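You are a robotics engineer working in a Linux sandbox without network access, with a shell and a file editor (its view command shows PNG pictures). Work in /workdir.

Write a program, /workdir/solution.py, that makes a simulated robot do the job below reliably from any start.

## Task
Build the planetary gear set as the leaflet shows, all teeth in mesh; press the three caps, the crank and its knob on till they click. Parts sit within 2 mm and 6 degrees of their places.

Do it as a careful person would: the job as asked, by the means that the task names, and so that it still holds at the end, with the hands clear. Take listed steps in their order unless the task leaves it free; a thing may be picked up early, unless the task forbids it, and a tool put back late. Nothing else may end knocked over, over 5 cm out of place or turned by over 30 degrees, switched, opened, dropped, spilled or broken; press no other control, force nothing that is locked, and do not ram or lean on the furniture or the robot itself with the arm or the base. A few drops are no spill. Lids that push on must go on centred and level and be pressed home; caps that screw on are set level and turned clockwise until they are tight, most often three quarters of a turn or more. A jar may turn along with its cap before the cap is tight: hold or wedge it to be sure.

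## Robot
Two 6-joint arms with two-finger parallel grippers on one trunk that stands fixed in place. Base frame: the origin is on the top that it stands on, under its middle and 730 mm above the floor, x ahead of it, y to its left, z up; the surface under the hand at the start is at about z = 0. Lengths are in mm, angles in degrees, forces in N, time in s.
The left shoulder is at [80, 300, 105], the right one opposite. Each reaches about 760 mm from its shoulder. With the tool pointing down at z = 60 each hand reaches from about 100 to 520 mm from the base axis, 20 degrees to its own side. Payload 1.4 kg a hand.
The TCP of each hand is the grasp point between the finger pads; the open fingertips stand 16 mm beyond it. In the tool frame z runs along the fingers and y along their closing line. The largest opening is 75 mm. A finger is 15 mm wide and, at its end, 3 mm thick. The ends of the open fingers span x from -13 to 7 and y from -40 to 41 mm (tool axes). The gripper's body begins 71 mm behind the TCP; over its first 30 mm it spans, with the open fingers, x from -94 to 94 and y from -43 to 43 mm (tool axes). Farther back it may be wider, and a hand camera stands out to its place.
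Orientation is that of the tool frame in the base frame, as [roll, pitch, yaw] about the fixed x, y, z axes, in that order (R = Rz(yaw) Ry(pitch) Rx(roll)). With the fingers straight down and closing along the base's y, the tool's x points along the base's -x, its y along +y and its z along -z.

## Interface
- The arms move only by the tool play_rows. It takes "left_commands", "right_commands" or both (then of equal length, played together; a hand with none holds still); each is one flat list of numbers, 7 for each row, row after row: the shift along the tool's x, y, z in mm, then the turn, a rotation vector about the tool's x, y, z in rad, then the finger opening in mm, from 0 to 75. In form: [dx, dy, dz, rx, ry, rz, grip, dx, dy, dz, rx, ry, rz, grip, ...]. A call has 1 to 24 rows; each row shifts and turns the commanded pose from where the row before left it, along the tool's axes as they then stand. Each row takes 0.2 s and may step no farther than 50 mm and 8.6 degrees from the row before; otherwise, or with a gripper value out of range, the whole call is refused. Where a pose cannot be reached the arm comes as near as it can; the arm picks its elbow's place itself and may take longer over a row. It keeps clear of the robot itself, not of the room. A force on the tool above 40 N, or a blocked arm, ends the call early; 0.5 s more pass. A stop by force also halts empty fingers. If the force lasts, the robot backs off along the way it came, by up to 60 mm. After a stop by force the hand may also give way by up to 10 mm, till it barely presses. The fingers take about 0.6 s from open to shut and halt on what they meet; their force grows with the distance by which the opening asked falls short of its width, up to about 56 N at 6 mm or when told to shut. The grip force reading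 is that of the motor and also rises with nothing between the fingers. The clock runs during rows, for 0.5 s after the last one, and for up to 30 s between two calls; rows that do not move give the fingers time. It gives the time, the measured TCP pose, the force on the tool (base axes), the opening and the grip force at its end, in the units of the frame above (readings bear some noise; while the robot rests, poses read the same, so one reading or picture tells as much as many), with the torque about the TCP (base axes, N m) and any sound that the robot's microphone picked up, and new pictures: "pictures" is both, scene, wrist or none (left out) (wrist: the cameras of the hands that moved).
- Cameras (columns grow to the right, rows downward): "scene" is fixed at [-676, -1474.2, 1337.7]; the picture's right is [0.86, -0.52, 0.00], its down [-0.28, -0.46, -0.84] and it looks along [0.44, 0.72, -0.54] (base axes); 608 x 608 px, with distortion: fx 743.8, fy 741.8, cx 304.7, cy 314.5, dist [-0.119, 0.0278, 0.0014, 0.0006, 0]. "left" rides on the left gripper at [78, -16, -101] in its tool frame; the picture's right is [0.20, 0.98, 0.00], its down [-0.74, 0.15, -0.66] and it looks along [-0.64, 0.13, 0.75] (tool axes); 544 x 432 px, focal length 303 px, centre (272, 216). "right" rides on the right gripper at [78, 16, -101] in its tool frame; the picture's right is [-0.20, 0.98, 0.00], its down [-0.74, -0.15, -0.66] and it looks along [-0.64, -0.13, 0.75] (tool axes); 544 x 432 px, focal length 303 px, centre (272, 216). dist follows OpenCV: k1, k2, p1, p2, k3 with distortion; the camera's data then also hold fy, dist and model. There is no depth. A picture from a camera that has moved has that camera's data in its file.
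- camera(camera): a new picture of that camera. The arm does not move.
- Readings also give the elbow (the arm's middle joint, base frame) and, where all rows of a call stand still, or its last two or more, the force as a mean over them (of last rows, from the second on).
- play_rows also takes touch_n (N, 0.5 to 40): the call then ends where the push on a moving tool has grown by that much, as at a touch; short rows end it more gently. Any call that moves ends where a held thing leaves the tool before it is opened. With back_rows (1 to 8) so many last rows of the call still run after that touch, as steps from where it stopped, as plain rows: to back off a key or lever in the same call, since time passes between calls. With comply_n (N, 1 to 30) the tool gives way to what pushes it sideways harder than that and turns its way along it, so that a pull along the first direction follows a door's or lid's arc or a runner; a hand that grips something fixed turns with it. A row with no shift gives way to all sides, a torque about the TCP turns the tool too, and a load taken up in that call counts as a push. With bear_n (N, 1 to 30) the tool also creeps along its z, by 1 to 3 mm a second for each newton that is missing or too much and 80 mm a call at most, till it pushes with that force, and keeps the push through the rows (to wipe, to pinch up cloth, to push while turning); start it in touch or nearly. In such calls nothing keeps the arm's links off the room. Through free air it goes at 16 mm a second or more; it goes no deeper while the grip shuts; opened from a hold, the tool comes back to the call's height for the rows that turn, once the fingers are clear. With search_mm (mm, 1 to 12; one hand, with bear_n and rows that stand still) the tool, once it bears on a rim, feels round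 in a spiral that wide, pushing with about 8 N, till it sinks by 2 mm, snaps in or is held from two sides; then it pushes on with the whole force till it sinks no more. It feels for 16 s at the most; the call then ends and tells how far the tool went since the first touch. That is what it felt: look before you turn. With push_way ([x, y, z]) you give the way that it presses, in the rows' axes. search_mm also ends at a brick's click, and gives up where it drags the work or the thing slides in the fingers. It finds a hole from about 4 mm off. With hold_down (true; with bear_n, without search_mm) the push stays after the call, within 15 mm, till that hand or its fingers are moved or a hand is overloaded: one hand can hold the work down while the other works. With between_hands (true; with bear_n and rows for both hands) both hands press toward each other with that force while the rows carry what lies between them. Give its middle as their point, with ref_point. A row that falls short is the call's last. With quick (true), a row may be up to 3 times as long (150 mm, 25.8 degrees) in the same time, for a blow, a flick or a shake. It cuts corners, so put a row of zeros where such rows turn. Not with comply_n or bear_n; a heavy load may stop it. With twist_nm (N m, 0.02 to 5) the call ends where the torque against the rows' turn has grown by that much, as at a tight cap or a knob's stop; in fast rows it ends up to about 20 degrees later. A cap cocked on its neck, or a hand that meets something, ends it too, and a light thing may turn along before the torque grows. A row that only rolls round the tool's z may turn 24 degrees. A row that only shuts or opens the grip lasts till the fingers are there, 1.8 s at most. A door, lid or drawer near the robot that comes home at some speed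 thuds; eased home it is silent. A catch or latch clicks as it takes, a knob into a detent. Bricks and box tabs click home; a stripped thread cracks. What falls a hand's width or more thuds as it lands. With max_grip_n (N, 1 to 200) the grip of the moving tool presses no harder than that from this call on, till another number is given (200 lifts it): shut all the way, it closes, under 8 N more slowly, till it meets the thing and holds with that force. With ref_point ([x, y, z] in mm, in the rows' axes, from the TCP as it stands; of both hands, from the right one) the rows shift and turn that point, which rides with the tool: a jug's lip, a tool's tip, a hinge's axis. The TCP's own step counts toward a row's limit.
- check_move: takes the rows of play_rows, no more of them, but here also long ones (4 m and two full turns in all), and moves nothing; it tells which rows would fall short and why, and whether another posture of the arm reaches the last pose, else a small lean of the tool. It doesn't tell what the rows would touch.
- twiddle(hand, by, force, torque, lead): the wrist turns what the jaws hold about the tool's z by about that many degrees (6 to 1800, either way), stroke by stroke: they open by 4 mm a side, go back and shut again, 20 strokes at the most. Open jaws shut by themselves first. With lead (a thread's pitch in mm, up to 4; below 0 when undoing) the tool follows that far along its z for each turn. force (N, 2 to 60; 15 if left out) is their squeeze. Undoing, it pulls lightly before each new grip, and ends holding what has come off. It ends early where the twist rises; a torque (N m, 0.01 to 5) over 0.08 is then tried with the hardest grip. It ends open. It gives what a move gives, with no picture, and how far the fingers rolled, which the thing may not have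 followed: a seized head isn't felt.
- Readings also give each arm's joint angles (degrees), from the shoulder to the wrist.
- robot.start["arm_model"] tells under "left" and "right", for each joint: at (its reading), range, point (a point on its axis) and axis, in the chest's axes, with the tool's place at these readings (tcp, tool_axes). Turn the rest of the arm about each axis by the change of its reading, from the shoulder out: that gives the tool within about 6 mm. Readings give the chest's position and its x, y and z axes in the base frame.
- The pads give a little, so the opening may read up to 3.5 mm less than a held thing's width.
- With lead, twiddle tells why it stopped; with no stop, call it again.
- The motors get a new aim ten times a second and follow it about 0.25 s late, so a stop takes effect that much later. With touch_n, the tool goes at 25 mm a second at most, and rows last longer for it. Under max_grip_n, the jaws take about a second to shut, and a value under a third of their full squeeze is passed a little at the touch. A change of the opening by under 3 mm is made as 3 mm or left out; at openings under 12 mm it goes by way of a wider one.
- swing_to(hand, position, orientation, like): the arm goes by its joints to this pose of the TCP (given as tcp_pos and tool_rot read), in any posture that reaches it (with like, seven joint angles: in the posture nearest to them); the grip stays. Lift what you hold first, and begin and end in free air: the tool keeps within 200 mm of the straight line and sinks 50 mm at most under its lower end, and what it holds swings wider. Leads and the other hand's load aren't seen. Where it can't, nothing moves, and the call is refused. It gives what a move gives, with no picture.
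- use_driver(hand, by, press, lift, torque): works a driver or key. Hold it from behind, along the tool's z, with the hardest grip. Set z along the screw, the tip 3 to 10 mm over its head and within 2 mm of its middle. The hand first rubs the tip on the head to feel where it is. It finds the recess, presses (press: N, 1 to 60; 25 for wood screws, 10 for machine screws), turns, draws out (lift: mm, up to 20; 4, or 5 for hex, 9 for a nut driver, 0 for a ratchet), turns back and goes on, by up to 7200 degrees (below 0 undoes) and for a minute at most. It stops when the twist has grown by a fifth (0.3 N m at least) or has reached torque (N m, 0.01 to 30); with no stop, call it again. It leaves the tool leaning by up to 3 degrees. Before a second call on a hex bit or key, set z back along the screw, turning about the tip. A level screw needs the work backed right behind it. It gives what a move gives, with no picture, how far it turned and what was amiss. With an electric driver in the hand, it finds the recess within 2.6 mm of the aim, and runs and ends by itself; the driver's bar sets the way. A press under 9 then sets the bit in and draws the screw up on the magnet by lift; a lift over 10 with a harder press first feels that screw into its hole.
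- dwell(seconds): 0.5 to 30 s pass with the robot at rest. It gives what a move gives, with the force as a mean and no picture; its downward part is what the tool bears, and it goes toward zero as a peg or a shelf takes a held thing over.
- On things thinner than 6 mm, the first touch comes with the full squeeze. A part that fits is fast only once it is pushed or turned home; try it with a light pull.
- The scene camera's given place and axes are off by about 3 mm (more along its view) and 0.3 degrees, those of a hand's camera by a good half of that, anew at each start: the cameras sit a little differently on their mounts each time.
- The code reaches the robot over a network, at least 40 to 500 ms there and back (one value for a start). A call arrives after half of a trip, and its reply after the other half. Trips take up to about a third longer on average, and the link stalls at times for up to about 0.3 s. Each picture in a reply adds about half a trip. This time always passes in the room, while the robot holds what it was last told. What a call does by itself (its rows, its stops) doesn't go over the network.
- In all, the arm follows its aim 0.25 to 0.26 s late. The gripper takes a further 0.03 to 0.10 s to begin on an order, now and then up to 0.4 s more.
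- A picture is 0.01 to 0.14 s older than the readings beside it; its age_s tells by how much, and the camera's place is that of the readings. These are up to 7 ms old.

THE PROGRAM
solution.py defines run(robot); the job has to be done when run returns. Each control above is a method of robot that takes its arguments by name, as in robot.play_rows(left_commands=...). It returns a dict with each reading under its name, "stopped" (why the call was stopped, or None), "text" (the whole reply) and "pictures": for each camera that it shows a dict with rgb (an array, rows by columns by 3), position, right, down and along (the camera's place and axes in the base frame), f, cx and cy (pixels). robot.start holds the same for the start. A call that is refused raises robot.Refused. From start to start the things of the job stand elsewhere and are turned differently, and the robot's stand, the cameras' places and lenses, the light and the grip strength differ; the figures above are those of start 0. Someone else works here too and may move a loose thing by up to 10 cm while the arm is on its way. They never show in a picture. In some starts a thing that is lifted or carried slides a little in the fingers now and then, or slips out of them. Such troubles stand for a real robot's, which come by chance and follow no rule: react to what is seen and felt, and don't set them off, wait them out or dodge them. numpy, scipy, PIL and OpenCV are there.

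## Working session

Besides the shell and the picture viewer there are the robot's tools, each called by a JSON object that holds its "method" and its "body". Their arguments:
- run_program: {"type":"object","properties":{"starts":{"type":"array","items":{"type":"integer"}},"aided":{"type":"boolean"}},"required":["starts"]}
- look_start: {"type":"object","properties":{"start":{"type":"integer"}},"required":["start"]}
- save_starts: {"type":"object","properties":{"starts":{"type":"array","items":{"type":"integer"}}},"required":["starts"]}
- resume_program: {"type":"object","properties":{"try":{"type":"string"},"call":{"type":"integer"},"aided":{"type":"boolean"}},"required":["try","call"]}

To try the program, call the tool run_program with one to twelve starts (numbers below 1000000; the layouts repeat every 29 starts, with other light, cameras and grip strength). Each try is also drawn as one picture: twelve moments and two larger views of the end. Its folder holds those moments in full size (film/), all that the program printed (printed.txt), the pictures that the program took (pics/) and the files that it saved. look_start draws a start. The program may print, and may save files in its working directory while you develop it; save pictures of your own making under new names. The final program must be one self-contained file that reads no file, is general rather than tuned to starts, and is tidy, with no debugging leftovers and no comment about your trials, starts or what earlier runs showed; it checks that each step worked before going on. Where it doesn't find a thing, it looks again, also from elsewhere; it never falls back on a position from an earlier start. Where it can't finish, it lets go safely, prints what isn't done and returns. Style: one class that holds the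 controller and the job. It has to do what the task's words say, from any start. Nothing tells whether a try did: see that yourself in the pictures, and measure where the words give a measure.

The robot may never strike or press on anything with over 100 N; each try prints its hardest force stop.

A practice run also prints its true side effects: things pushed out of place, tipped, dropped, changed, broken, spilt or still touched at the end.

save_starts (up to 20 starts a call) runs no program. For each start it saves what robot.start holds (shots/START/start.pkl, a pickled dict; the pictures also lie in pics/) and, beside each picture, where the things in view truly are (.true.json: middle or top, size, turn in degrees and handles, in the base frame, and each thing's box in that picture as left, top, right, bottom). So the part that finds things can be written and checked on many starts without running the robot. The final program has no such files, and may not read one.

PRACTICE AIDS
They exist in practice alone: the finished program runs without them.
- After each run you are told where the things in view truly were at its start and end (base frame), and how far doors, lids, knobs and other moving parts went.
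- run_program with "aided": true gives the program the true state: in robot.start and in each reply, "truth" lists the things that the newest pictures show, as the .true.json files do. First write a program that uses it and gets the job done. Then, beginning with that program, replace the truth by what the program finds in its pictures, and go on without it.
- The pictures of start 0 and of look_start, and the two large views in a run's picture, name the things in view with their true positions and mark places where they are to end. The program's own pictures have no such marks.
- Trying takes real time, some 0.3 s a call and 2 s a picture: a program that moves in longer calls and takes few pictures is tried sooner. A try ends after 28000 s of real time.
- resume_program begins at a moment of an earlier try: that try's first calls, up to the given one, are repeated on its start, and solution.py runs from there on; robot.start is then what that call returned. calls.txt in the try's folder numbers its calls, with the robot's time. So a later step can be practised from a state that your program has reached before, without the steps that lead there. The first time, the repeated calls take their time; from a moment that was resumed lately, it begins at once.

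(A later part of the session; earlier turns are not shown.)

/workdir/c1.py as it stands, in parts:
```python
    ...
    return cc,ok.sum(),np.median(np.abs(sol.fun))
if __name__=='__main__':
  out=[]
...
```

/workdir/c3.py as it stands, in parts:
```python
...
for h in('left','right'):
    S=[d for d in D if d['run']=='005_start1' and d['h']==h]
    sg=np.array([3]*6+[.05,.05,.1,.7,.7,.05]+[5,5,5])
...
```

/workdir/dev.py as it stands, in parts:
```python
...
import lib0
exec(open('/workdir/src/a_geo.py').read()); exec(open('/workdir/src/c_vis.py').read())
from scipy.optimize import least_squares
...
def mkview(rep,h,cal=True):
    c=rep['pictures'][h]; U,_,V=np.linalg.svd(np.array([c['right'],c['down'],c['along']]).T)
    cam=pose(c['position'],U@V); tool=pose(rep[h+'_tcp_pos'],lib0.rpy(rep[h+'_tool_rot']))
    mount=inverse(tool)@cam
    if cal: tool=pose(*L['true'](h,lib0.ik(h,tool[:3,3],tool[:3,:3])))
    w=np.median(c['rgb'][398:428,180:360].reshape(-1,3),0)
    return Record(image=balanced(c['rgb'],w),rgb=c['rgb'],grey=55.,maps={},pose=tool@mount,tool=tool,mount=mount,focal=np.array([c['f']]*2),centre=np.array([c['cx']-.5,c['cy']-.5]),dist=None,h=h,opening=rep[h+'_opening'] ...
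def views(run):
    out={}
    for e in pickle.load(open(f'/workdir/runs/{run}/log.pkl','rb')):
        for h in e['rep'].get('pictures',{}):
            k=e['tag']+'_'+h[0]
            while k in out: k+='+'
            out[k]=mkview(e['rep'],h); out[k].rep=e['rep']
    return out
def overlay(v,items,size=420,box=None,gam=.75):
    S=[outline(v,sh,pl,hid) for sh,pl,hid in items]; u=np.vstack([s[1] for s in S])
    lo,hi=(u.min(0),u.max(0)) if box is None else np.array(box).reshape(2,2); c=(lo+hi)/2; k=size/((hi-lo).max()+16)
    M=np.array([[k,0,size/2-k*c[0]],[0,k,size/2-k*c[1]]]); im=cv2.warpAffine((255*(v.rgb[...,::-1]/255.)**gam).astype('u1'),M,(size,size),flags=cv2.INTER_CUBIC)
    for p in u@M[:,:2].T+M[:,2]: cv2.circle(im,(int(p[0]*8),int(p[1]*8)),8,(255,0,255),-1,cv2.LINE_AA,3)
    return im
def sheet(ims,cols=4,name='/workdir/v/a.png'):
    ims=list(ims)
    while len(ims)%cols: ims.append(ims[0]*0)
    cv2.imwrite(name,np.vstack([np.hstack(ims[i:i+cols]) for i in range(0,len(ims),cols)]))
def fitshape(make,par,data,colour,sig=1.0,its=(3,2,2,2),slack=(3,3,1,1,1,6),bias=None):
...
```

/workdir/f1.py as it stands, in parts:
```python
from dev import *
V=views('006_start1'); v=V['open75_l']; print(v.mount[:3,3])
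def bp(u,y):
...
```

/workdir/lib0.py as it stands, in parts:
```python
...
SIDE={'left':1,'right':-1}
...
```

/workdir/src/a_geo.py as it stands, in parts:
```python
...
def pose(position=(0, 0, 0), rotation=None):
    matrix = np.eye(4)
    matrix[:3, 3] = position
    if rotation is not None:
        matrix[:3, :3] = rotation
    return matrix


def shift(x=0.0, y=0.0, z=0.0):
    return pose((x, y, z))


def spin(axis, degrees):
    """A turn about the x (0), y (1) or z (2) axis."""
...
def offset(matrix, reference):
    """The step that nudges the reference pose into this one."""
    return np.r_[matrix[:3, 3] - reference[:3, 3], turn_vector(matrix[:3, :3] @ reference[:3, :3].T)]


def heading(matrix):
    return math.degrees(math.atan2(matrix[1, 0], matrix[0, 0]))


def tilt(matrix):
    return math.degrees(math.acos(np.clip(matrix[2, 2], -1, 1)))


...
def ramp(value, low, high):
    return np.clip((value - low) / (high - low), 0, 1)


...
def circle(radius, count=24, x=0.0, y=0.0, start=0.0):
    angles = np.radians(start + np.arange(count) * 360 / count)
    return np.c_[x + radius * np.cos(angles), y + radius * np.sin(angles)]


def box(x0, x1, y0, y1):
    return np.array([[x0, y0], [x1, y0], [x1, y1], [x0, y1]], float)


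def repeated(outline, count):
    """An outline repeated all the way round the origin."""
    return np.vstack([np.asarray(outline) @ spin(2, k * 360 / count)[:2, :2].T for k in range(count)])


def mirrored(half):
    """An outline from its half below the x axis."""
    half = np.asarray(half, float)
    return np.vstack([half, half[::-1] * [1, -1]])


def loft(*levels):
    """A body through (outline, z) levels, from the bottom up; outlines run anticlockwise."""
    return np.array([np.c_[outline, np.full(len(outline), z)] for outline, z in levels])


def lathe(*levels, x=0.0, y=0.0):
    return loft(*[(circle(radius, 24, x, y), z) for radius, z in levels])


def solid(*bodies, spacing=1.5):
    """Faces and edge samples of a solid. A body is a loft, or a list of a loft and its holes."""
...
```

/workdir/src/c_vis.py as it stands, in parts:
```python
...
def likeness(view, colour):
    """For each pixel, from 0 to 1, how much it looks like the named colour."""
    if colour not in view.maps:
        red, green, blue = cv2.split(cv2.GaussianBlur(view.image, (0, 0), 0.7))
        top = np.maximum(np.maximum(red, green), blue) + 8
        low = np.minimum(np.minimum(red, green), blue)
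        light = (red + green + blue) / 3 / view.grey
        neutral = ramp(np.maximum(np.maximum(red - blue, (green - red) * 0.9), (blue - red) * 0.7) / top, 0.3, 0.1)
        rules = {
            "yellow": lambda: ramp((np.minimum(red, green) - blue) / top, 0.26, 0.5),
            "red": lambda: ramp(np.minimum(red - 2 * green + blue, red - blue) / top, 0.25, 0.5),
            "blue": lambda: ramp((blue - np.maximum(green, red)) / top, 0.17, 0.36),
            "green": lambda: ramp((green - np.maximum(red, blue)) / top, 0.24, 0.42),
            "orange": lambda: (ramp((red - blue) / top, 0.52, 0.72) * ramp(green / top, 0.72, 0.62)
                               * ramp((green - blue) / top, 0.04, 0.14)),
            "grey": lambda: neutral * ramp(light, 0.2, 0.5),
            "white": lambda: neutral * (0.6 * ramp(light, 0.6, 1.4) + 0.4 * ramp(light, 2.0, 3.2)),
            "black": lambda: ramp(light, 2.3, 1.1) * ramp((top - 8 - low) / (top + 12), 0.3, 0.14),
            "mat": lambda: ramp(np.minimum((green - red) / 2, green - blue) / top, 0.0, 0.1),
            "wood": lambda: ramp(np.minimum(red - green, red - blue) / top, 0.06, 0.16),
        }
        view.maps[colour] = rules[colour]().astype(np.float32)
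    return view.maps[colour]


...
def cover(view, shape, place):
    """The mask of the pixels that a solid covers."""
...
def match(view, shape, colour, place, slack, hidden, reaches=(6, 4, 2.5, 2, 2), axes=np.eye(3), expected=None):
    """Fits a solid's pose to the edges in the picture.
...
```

```bash
cd /workdir; cat > f2.py <<'E'
from dev import *
def make(p,o):
    lv=[(-44.5,-45,p.xa,p.ta),(-13,p.b1,p.x1,p.t1),(8,p.b2,p.x2,p.t2),(12.2,p.b3,p.x3,p.t3),(p.z4,p.b4,p.x4,p.t3-.3)]
    return solid(*[loft(*[(box(b,x,*sorted([s*o/2,s*(o/2+t)])),z) for z,b,x,t in lv]) for s in(1,-1)],spacing=2)
par=dict(xa=9,ta=20,b1=-22,x1=8.5,t1=7,b2=-7.7,x2=8.3,t2=3.2,b3=-4.7,x3=6.5,t3=2.6,z4=14.3,b4=-2,x4=3.5)
data=[];hid=np.zeros((432,544),'f4');hid[290:]=1
for s in range(0,29,2):
    st=pickle.load(open(f'shots/{s}/start.pkl','rb'))
    for h in('left','right'):
        v=mkview(st,h,False); v.grey=float(np.median(v.image[398:428,180:360])); v.pose=v.mount.copy(); v.pose[:3,3]=[77.8,-16*lib0.SIDE[h],-101.6]; data.append([v,np.eye(4),hid])
print([round(d[0].grey) for d in data])
sh=fitshape(lambda p:make(p,75),par,data,'black',its=(6,4,2.5,2,2),sig=2,slack=(1,1,1,.15,.15,.15))
O=np.array([offset(d[1],np.eye(4)) for d in data]); print(O.mean(0),O.std(0))
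sheet([overlay(d[0],[(sh,d[1],hid)],box=b) for d in data[:2] for b in((130,140,250,260),(310,140,430,260))])
E
time python3 f2.py
```

```text
[79, 70, 88, 59, 49, 61, 69, 75, 52, 62, 58, 64, 58, 66, 50, 47, 52, 61, 55, 62, 75, 70, 90, 77, 86, 58, 69, 57, 86, 75]
{'xa': 7.71, 'ta': 19.32, 'b1': -26.8, 'x1': 7.03, 't1': 6.92, 'b2': -11.84, 'x2': 6.62, 't2': 3.49, 'b3': -7.06, 'x3': 7.84, 't3': 1.83, 'z4': 15.04, 'b4': -4.71, 'x4': 5.23}
[ 0.05  0.04 -0.11 -0.02 -0.    0.02] [1.17 0.85 1.65 0.15 0.06 0.08]
real	2m3.683s
user	2m24.388s
sys	0m0.601s
```

View /workdir/v/a.png

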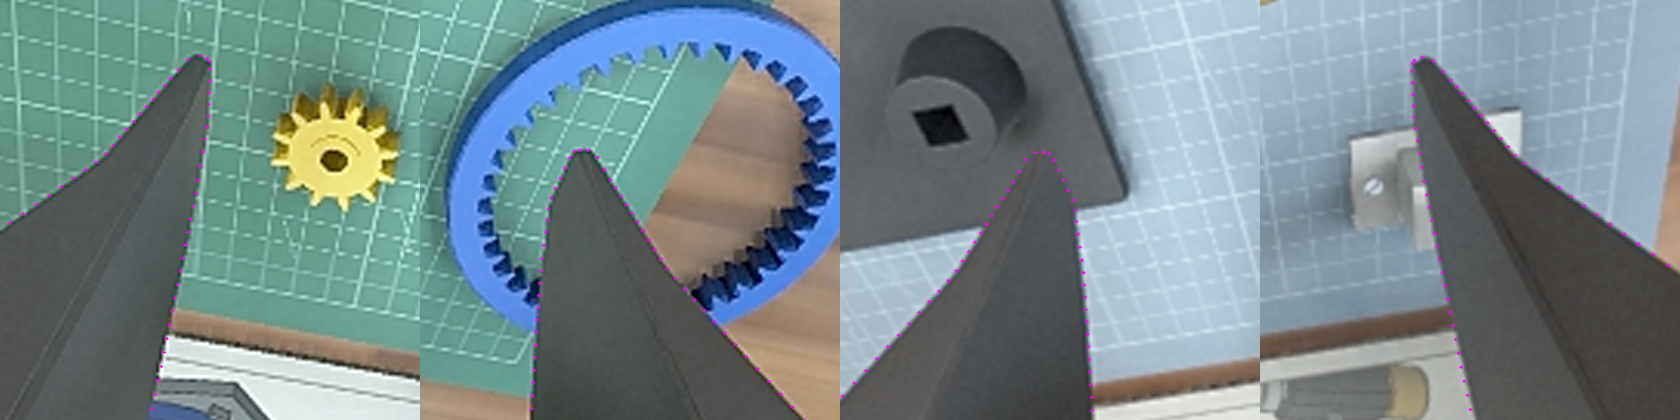

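```bash
cd /workdir
sed -i 's/grey=55\.,/grey=float(np.median(c["rgb"][:200])),/' dev.py
python3 - <<'E'
s=open('/workdir/src/c_vis.py').read()
s=s.replace('"grey": lambda: neutral * ramp(light, 0.2, 0.5)','"grey": lambda: neutral * ramp(light, 0.1, 0.25)')
s=s.replace('ramp(light, 0.6, 1.4) + 0.4 * ramp(light, 2.0, 3.2))','ramp(light, 0.35, 0.7) + 0.4 * ramp(light, 1.1, 1.7))')
s=s.replace('ramp(light, 2.3, 1.1) * ramp((top - 8 - low) / (top + 12), 0.3, 0.14)','ramp(light, 1.15, 0.55) * ramp((top - 8 - low) / (top + 12), 0.3, 0.14)')
open('/workdir/src/c_vis.py','w').write(s)
E
cat > f3.py <<'E'
from dev import *
def fingers(o):
    lv=[(-71,-60,9,24),(-44.5,-47,7.7,19.3),(-13,-26.8,7,6.9),(8,-11.8,6.8,3.5),(12.2,-7,7.5,2),(15,-4.7,5.2,1.7)]
    return solid(*[loft(*[(box(b,x,*sorted([s*o/2,s*(o/2+t)])),z) for z,b,x,t in lv]) for s in(1,-1)],spacing=2)
V={**{k+'6':v for k,v in views('006_start1').items()},**views('007_start1'),**{k+'4':v for k,v in views('005_start1').items()}}
def hid(v):
    m=cv2.dilate(cover(v,fingers(v.opening),v.tool),np.ones((7,7),'u1')).astype('f4'); m[330:]=1; return m
def P(x,y,yaw,z=0): return shift(x,y,z)@spin(2,yaw)
def gear(p,z1):
    full=np.array([[p.r0,-p.w0],[14.4,-p.w1],[p.r2,-p.w2]]); thin=full*[1,p.k]
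    ring=lambda t:repeated(np.vstack([mirrored(t),[p.r0*np.array([np.cos(np.pi/12),np.sin(np.pi/12)])*1.01]]),12)
    return loft((ring(thin),0),(ring(full),p.c),(ring(full),z1-p.c),(ring(thin),z1))
G=dict(r0=11.3,r2=16.8,w0=1.7,w1=1.4,w2=.6,k=.4,c=1.5,h=11)
def start(v,sh,col,pl,period):
    h=hid(v);best=None
    for a in np.arange(0,period,period/4 if period<40 else 5) if period else [0]:
        r=match(v,sh,col,pl@spin(2,a),(3,3,1,1,1,5),h)
        if r and (best is None or r.share>best.share): best=r
    return [v,best.pose,h],best.share
def job(name,make,par,col,keys,pl,period=0,sig=1.,auto=False):
    sh=make(Record(**par)); data=[]
    for k in keys:
        d,s=start(V[k],sh,col,pl,period); data.append(d)
    sh=fitshape(make,par,data,col,sig=sig)
    for k,d in zip(keys,data):
        r=match(d[0],sh,col,d[1],(3,3,1,1,1,5),d[2],(2,2)); print('   ',k[:14],round(r.share,2),r.count,d[1][:3,3],round(heading(d[1]),1),round(tilt(d[1]),1))
    return [overlay(d[0],[(sh,d[1],d[2])],360) for d in data[:3]]
if __name__=='__main__':
    ims=[]
    ims+=job('planet',lambda p:solid([gear(p,p.h),lathe((3.75,0),(3.75,p.h))],lathe((7,10),(7,12))),G,'yellow',['planet gear pre_l6','base -20 20_l'][:1]+['cal_l++4','ring 20 0_l'][:0],P(340,139,7),30,sig=dict(k=.2,w0=.4,w1=.4,w2=.3,h=.3))
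    sun=lambda p:solid(gear(p,p.h),lathe((p.rs,p.h-1),(p.rs,p.zs-.7),(p.rs-.7,p.zs)),loft((box(-p.a,p.a,-p.a,p.a),p.zs),(box(-p.a,p.a,-p.a,p.a),p.zt-p.ck),(box(-p.b,p.b,-p.b,p.b),p.zt)))
    ims+=job('sun',sun,dict(G,rs=7,zs=33,a=4,b=3,ck=2,zt=41),'red',['sun 10 40_r','sun 65 50_r','crank 60 40_r','sun gear pre_r','sun gear pre_r6'],P(307,-119,-71),sig=dict(k=.2,w0=.4,w1=.4,w2=.3,zt=.3))
    ring=lambda p:solid([lathe((p.R,0),(p.R,11)) if 0 else loft((circle(p.R,72),0),(circle(p.R,72),11)),loft(*[(repeated(mirrored([[p.r0,-p.w0],[p.r1,-p.w1*k]]),36),z) for k,z in((.4,0),(1,1.5),(1,9.5),(.4,11))])])
    ims+=job('ring',ring,dict(R=56,r0=46,w0=2.6,r1=41,w1=.7),'blue',['ring 20 0_l','ring -10 45_l'],P(332,255,-102),10)
    sheet(ims,3)
E
time python3 f3.py
```

```text
{'r0': 12.32, 'r2': 16.54, 'w0': 2.18, 'w1': 1.53, 'w2': 0.77, 'k': 0.66, 'c': 0.9, 'h': 10.89}
    planet gear pr 0.96 138 [339.2  138.45  -1.26] 7.4 0.8
{'r0': 12.2, 'r2': 16.43, 'w0': 1.8, 'w1': 1.77, 'w2': 0.72, 'k': 0.62, 'c': 1.18, 'h': 10.34, 'rs': 7.11, 'zs': 33.31, 'a': 3.77, 'b': 2.51, 'ck': 2.58, 'zt': 40.98}
    sun 10 40_r 0.93 63 [ 307.01 -119.16   -2.7 ] -71.0 1.1
    sun 65 50_r 0.55 31 [ 305.11 -121.21   -2.3 ] -70.3 1.0
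    crank 60 40_r 0.38 45 [ 305.73 -122.42   -1.32] -66.4 0.6
    sun gear pre_r 0.96 130 [ 307.93 -120.65   -2.56] -70.9 0.8
    sun gear pre_r 0.97 131 [ 308.02 -120.93   -2.3 ] -71.0 0.7
{'R': 56.33, 'r0': 48.14, 'w0': 2.0, 'r1': 43.8, 'w1': 0.94}
    ring 20 0_l 0.92 501 [331.78 256.54  -5.56] -102.1 0.8
    ring -10 45_l 0.93 280 [330.66 255.33  -5.93] -102.0 0.6
real	0m7.836s
user	0m11.586s
sys	0m0.647s
```

View /workdir/v/a.png

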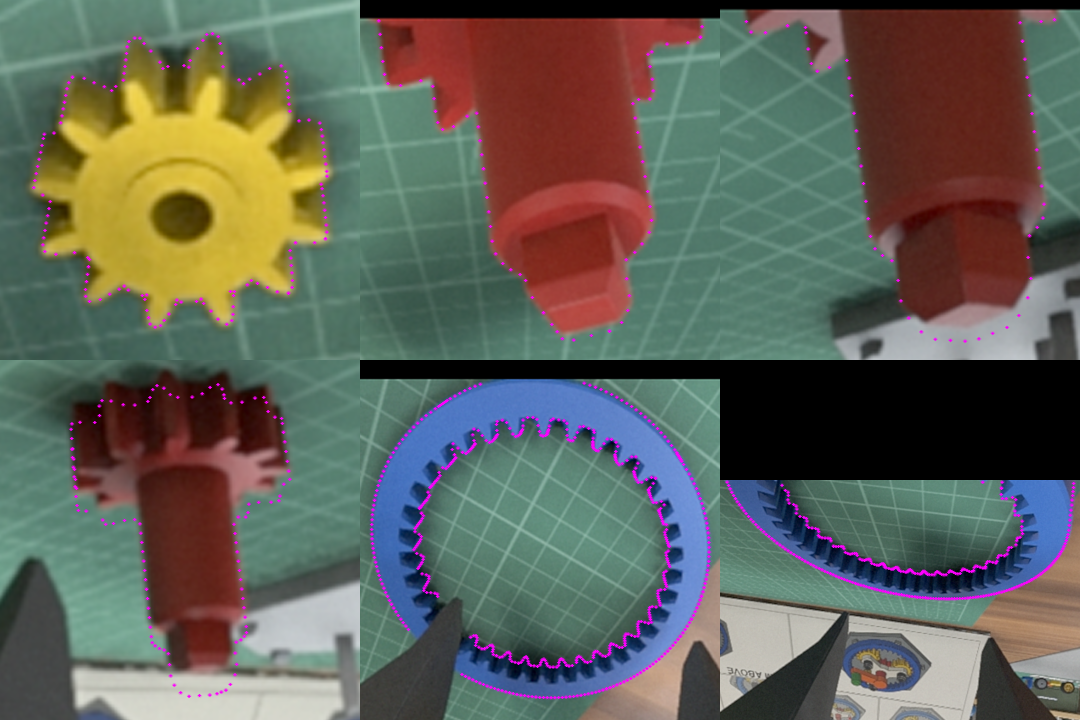

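```bash
cd /workdir; sed -i 's/r=match(v,sh,col,pl@spin(2,a),(3,3,1,1,1,5),h)/r=match(v,sh,col,pl@spin(2,a),(6,6,5,1,1,5),h,(20,14,9,6,4,2.5,2,2))/; s/sh=fitshape(make,par,data,col,sig=sig)/sh=fitshape(make,par,data,col,sig=sig,slack=(4,4,4,1,1,6))/; s/(3,3,1,1,1,5),d\[2\]/(4,4,4,1,1,5),d[2]/' f3.py
cat > f4.py <<'E'
from f3 import *
ims=[]
G=dict(r0=12,r2=17,w0=2.1,w1=1.6,w2=.75,k=.6,c=1.1,h=10.6)
sg=dict(k=.2,w0=.4,w1=.4,w2=.3,h=.5,r2=.15,zt=.1,R=.02)
def gear(p,z1):
    full=np.array([[p.r0,-p.w0],[15,-p.w1],[p.r2,-p.w2]]); thin=full*[1,p.k]
    ring=lambda t:repeated(np.vstack([mirrored(t),[p.r0*np.array([np.cos(np.pi/12),np.sin(np.pi/12)])*1.01]]),12)
    return loft((ring(thin),0),(ring(full),p.c),(ring(full),z1-p.c),(ring(thin),z1))
sun=lambda p:solid(gear(p,p.h),lathe((p.rs,p.h-1),(p.rs,p.zs-.7),(p.rs-.7,p.zs)),loft((box(-p.a,p.a,-p.a,p.a),p.zs),(box(-p.a,p.a,-p.a,p.a),p.zt-p.ck),(box(-p.b,p.b,-p.b,p.b),p.zt)))
ims+=job('sun',sun,dict(G,rs=7,zs=33,a=4,b=2.6,ck=2.5,zt=41),'red',['crank 60 40_r','sun 10 40_r','sun 65 50_r','sun gear pre_r','base -70 40_l','crank arm pre_r'],P(307,-119,-71),sig=sg)[:1]
job('planet',lambda p:solid([gear(p,p.h),lathe((3.75,0),(3.75,p.h))],lathe((7,10),(7,12))),G,'yellow',['planet gear pre_l6','planet gear held_l6'][:1],P(340,139,7),sig=sg)
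def ring(p): return solid([loft((circle(p.R,72),0),(circle(p.R,72),p.h)),loft(*[(repeated(mirrored([[p.r0,-p.w0],[p.r1,-p.w1*k]]),36),z) for k,z in((.5,0),(1,1.2),(1,p.h-1.2),(.5,p.h))])])
job('ring',ring,dict(R=56,r0=48,w0=2.2,r1=43.2,w1=.9,h=11),'blue',['ring 20 0_l','ring -10 45_l'],P(332,255,-102),sig=sg)
def crank(p):
    arm=mirrored([[0,-p.w],[p.L-p.e,-p.w],[p.L-p.e*.3,-p.w*.8],[p.L,-p.w*.4]])
    return solid(lathe((p.R,0),(p.R,p.hh-.6),(p.R-.6,p.hh)),loft((arm,0),(arm,p.ha)),lathe((p.rp,p.ha),(p.rp,16.3),(p.rp-1,18),x=p.xp))
ims+=job('crank',crank,dict(R=10,hh=12,w=7,L=46,e=5,ha=10,rp=3,xp=38),'orange',['crank 60 40_r','crank 5 40_r','crank arm pre_r','sun gear pre_r','crank arm pre_r6'],P(245,-165,-93)@shift(-18),sig=dict(R=.05,L=.2))[:2]
def carrier(p):
    a=np.radians([45,60,75]); o=repeated(np.vstack([mirrored([[np.sqrt(p.R**2-p.w**2),-p.w],[p.L-p.e,-p.w],[p.L-p.e*.3,-p.w*.8],[p.L,-p.w*.35]]),p.R*np.c_[np.cos(a),np.sin(a)]]),3)
    return solid([loft((o,0),(o,p.h)),lathe((p.rc,0),(p.rc,p.h))]+[lathe((p.rh,0),(p.rh,p.h),x=x,y=y) for x,y in circle(p.d,3)])
ims+=job('carrier',carrier,dict(R=12.5,w=7.5,L=39,e=5,h=8,rc=7.5,rh=4,d=30),'white',['carrier -80 0_l','planet carrier pre_l6','carrier -67 35_l'],P(131,134,128)@shift(0,-8)@spin(2,90),sig=dict(d=.05,h=.2))[:2]
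ims+=job('cap',lambda p:solid(lathe((p.R-.5,0),(p.R,.5),(p.R,p.h-p.c),(p.R-p.c,p.h))),dict(R=7,h=12,c=1.5),'black',['pin cap pre_l','pin cap pre_l6'],P(257,89,0),sig=dict(R=.05))[:1]
ims+=job('knob',lambda p:solid(lathe((p.R-p.b,0),(p.R,p.b),(p.R,p.h-p.c),(p.R-p.c,p.h))),dict(R=7.5,h=20,c=2,b=.6),'green',['crank knob pre_l','knob -60 40_l','crank knob pre_l6'],P(245,46,-134,7.5)@spin(1,90)@shift(z=-10),sig=dict(R=.05))[:2]
sheet(ims,4)
E
time python3 f4.py
```

```text
Traceback (most recent call last):
  File "/workdir/f4.py", line 10, in <module>
    ims+=job('sun',sun,dict(G,rs=7,zs=33,a=4,b=2.6,ck=2.5,zt=41),'red',['crank 60 40_r','sun 10 40_r','sun 65 50_r','sun gear pre_r','base -70 40_l','crank arm pre_r'],P(307,-119,-71),sig=sg)[:1]
         ~~~^^^^^^^^^^^^^^^^^^^^^^^^^^^^^^^^^^^^^^^^^^^^^^^^^^^^^^^^^^^^^^^^^^^^^^^^^^^^^^^^^^^^^^^^^^^^^^^^^^^^^^^^^^^^^^^^^^^^^^^^^^^^^^^^^^^^^^^^^^^^^^^^^^^^^^^^^^^^^^^^^^^^^^^^^^^^^^^^^^^
  File "/workdir/f3.py", line 23, in job
    d,s=start(V[k],sh,col,pl,period); data.append(d)
        ~~~~~^^^^^^^^^^^^^^^^^^^^^^^
  File "/workdir/f3.py", line 19, in start
    return [v,best.pose,h],best.share
              ^^^^^^^^^
AttributeError: 'NoneType' object has no attribute 'pose'

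real	0m2.166s
user	0m1.646s
sys	0m0.620s
```

View /workdir/v/a.png

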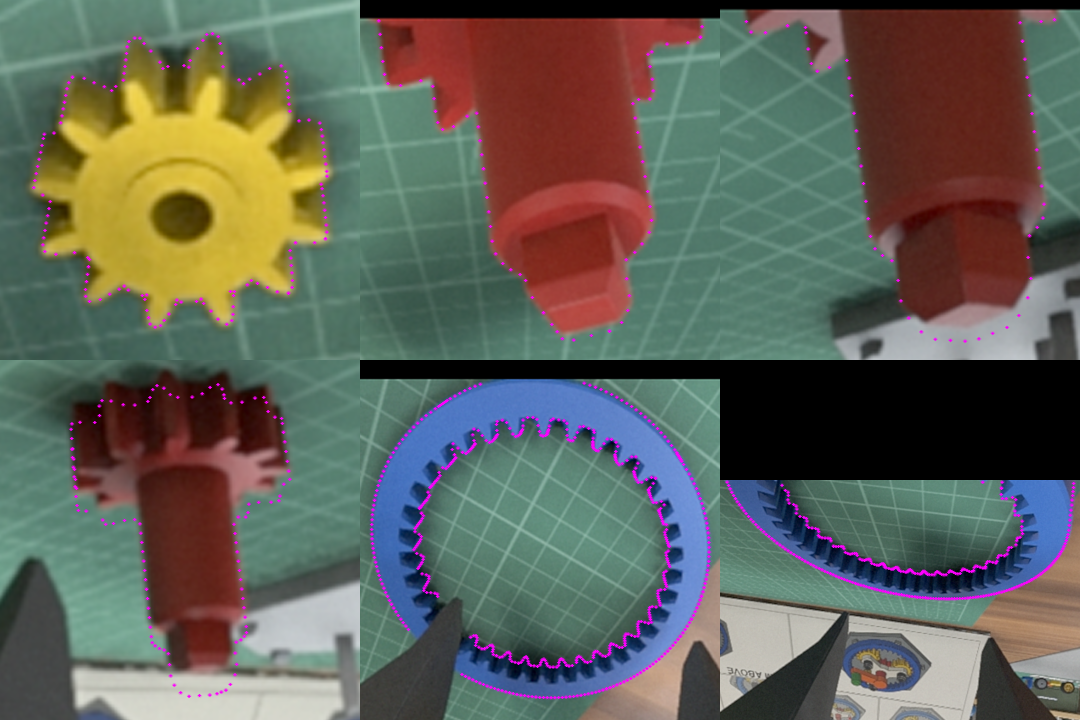

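```bash
cd /workdir && ls -la && ls src runs && cat src/a_geo.py
```

```text
total 66328
drwxr-xr-x  8 agent agent     4096 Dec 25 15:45 .
drwxr-xr-x 22 root  root      4096 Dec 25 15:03 ..
-rw-r--r--  1 agent agent      525 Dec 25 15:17 c0.py
-rw-r--r--  1 agent agent     3128 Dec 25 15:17 c1.py
-rw-r--r--  1 agent agent     2163 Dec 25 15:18 c2.py
-rw-r--r--  1 agent agent      655 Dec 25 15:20 c3.py
-rw-r--r--  1 agent agent 67761969 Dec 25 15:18 cal.pkl
-rw-r--r--  1 agent agent      244 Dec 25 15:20 cal1.txt
-rw-r--r--  1 agent agent     1210 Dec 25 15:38 col.py
-rw-r--r--  1 agent agent     3660 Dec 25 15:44 dev.py
-rw-r--r--  1 agent agent     1259 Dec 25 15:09 e1.py
-rw-r--r--  1 agent agent      861 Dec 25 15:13 e2.py
-rw-r--r--  1 agent agent     3196 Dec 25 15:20 e3.py
-rw-r--r--  1 agent agent     4232 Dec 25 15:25 e4.py
-rw-r--r--  1 agent agent      311 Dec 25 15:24 ex.py
-rw-r--r--  1 agent agent      911 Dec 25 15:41 f1.py
-rw-r--r--  1 agent agent     1033 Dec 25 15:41 f2.py
-rw-r--r--  1 agent agent     2741 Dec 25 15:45 f3.py
-rw-r--r--  1 agent agent     2714 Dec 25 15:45 f4.py
-rw-r--r--  1 agent agent     1719 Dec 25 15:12 k0.py
-rw-r--r--  1 agent agent      543 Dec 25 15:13 k1.py
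-rw-r--r--  1 agent agent     3559 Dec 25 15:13 lib0.py
-rw-r--r--  1 agent agent     1839 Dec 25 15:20 lib1.py
-rw-r--r--  1 agent agent      808 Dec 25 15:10 mont.py
drwxr-xr-x  2 agent agent     4096 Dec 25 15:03 pics
-rw-r--r--  1 agent agent     1284 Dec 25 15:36 rect.py
drwxr-xr-x  8 agent agent     4096 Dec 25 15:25 runs
drwxr-xr-x 31 agent agent     4096 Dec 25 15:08 shots
-rw-r--r--  1 agent agent     9630 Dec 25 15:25 solution.py
drwxr-xr-x  2 agent agent     4096 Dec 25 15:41 src
drwxr-xr-x  3 agent agent     4096 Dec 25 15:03 start0
-rw-r--r--  1 agent agent      659 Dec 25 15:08 tab.py
-rw-r--r--  1 agent agent      831 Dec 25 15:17 trk0.py
drwxr-xr-x  3 agent agent     4096 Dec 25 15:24 v
runs:
002_start1
004_start1
005_start1
005_start2
006_start1
007_start1

src:
a_geo.py
c_vis.py
"""Builds the planetary gear set of the leaflet with a two-armed robot.

The hand cameras find the parts, calibrate the arms and guide every pick and fit: the outline of a
solid model is matched to the edges in the picture. Poses are 4 x 4 matrices; mm, degrees and N.
"""
import math
from types import SimpleNamespace as Record

import cv2
import numpy as np
from scipy import ndimage
from scipy.spatial.transform import Rotation

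# ---------------------------------------------------------------- poses


def turn(vector):
    """The rotation matrix of a rotation vector in degrees."""
    return cv2.Rodrigues(np.radians(np.asarray(vector, float)))[0]


def turn_vector(matrix):
    return Rotation.from_matrix(matrix[:3, :3]).as_rotvec(degrees=True)


def pose(position=(0, 0, 0), rotation=None):
    matrix = np.eye(4)
    matrix[:3, 3] = position
    if rotation is not None:
        matrix[:3, :3] = rotation
    return matrix


def shift(x=0.0, y=0.0, z=0.0):
    return pose((x, y, z))


def spin(axis, degrees):
    """A turn about the x (0), y (1) or z (2) axis."""
    i, j = (axis + 1) % 3, (axis + 2) % 3
    cos, sin = math.cos(math.radians(degrees)), math.sin(math.radians(degrees))
    matrix = np.eye(4)
    matrix[i, i], matrix[i, j], matrix[j, i], matrix[j, j] = cos, -sin, sin, cos
    return matrix


def inverse(matrix):
    return pose(-matrix[:3, :3].T @ matrix[:3, 3], matrix[:3, :3].T)


def apply(matrix, points):
    return np.asarray(points) @ matrix[:3, :3].T + matrix[:3, 3]


def nudged(matrix, step):
    """The pose shifted by step[:3] and turned about its own origin by step[3:]."""
    return pose(matrix[:3, 3] + step[:3], turn(step[3:6]) @ matrix[:3, :3])


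def offset(matrix, reference):
    """The step that nudges the reference pose into this one."""
    return np.r_[matrix[:3, 3] - reference[:3, 3], turn_vector(matrix[:3, :3] @ reference[:3, :3].T)]


def heading(matrix):
    return math.degrees(math.atan2(matrix[1, 0], matrix[0, 0]))


def tilt(matrix):
    return math.degrees(math.acos(np.clip(matrix[2, 2], -1, 1)))


def wrap(angle, period=360.0):
    return (angle + period / 2) % period - period / 2


def ramp(value, low, high):
    return np.clip((value - low) / (high - low), 0, 1)


def unit(vectors):
    return vectors / (np.linalg.norm(vectors, axis=-1, keepdims=True) + 1e-9)


# ---------------------------------------------------------------- solids


def circle(radius, count=24, x=0.0, y=0.0, start=0.0):
    angles = np.radians(start + np.arange(count) * 360 / count)
    return np.c_[x + radius * np.cos(angles), y + radius * np.sin(angles)]


def box(x0, x1, y0, y1):
    return np.array([[x0, y0], [x1, y0], [x1, y1], [x0, y1]], float)


def repeated(outline, count):
    """An outline repeated all the way round the origin."""
    return np.vstack([np.asarray(outline) @ spin(2, k * 360 / count)[:2, :2].T for k in range(count)])


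def mirrored(half):
    """An outline from its half below the x axis."""
    half = np.asarray(half, float)
    return np.vstack([half, half[::-1] * [1, -1]])


def loft(*levels):
    """A body through (outline, z) levels, from the bottom up; outlines run anticlockwise."""
    return np.array([np.c_[outline, np.full(len(outline), z)] for outline, z in levels])


def lathe(*levels, x=0.0, y=0.0):
    return loft(*[(circle(radius, 24, x, y), z) for radius, z in levels])


def solid(*bodies, spacing=1.5):
    """Faces and edge samples of a solid. A body is a loft, or a list of a loft and its holes."""
    quads, facing, lids, edges = [], [], [], []
    for body in bodies:
        walls = [body] if isinstance(body, np.ndarray) else [body[0]] + [hole[:, ::-1] for hole in body[1:]]
        lids += [[wall[end] for wall in walls] for end in (0, -1)]
        for wall in walls:
            beside = np.roll(wall, -1, axis=1)
            normals = unit(np.cross(beside[1:] - wall[:-1], wall[1:] - beside[:-1]))
            quads.append(np.stack([wall[:-1], beside[:-1], beside[1:], wall[1:]], 2).reshape(-1, 4, 3))
            facing.append(normals.reshape(-1, 3))
            up = np.broadcast_to([0, 0, 1.0], normals[:1].shape)
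            stack = np.concatenate([-up, normals, up])
            edges.append(np.stack([wall, beside, stack[:-1], stack[1:]], 2).reshape(-1, 4, 3))
            edges.append(np.stack([wall[:-1], wall[1:], normals, np.roll(normals, 1, axis=1)], 2).reshape(-1, 4, 3))
    edges = np.concatenate(edges)
    counts = np.maximum(1, np.round(np.linalg.norm(edges[:, 1] - edges[:, 0], axis=1) / spacing)).astype(int)
    share = np.concatenate([(np.arange(count) + 0.5) / count for count in counts])
    start, end, left, right = np.repeat(edges, counts, axis=0).transpose(1, 0, 2)
    return Record(quads=np.concatenate(quads), facing=np.concatenate(facing), lids=lids,
                  points=start + share[:, None] * (end - start), along=unit(end - start), left=left, right=right)
```

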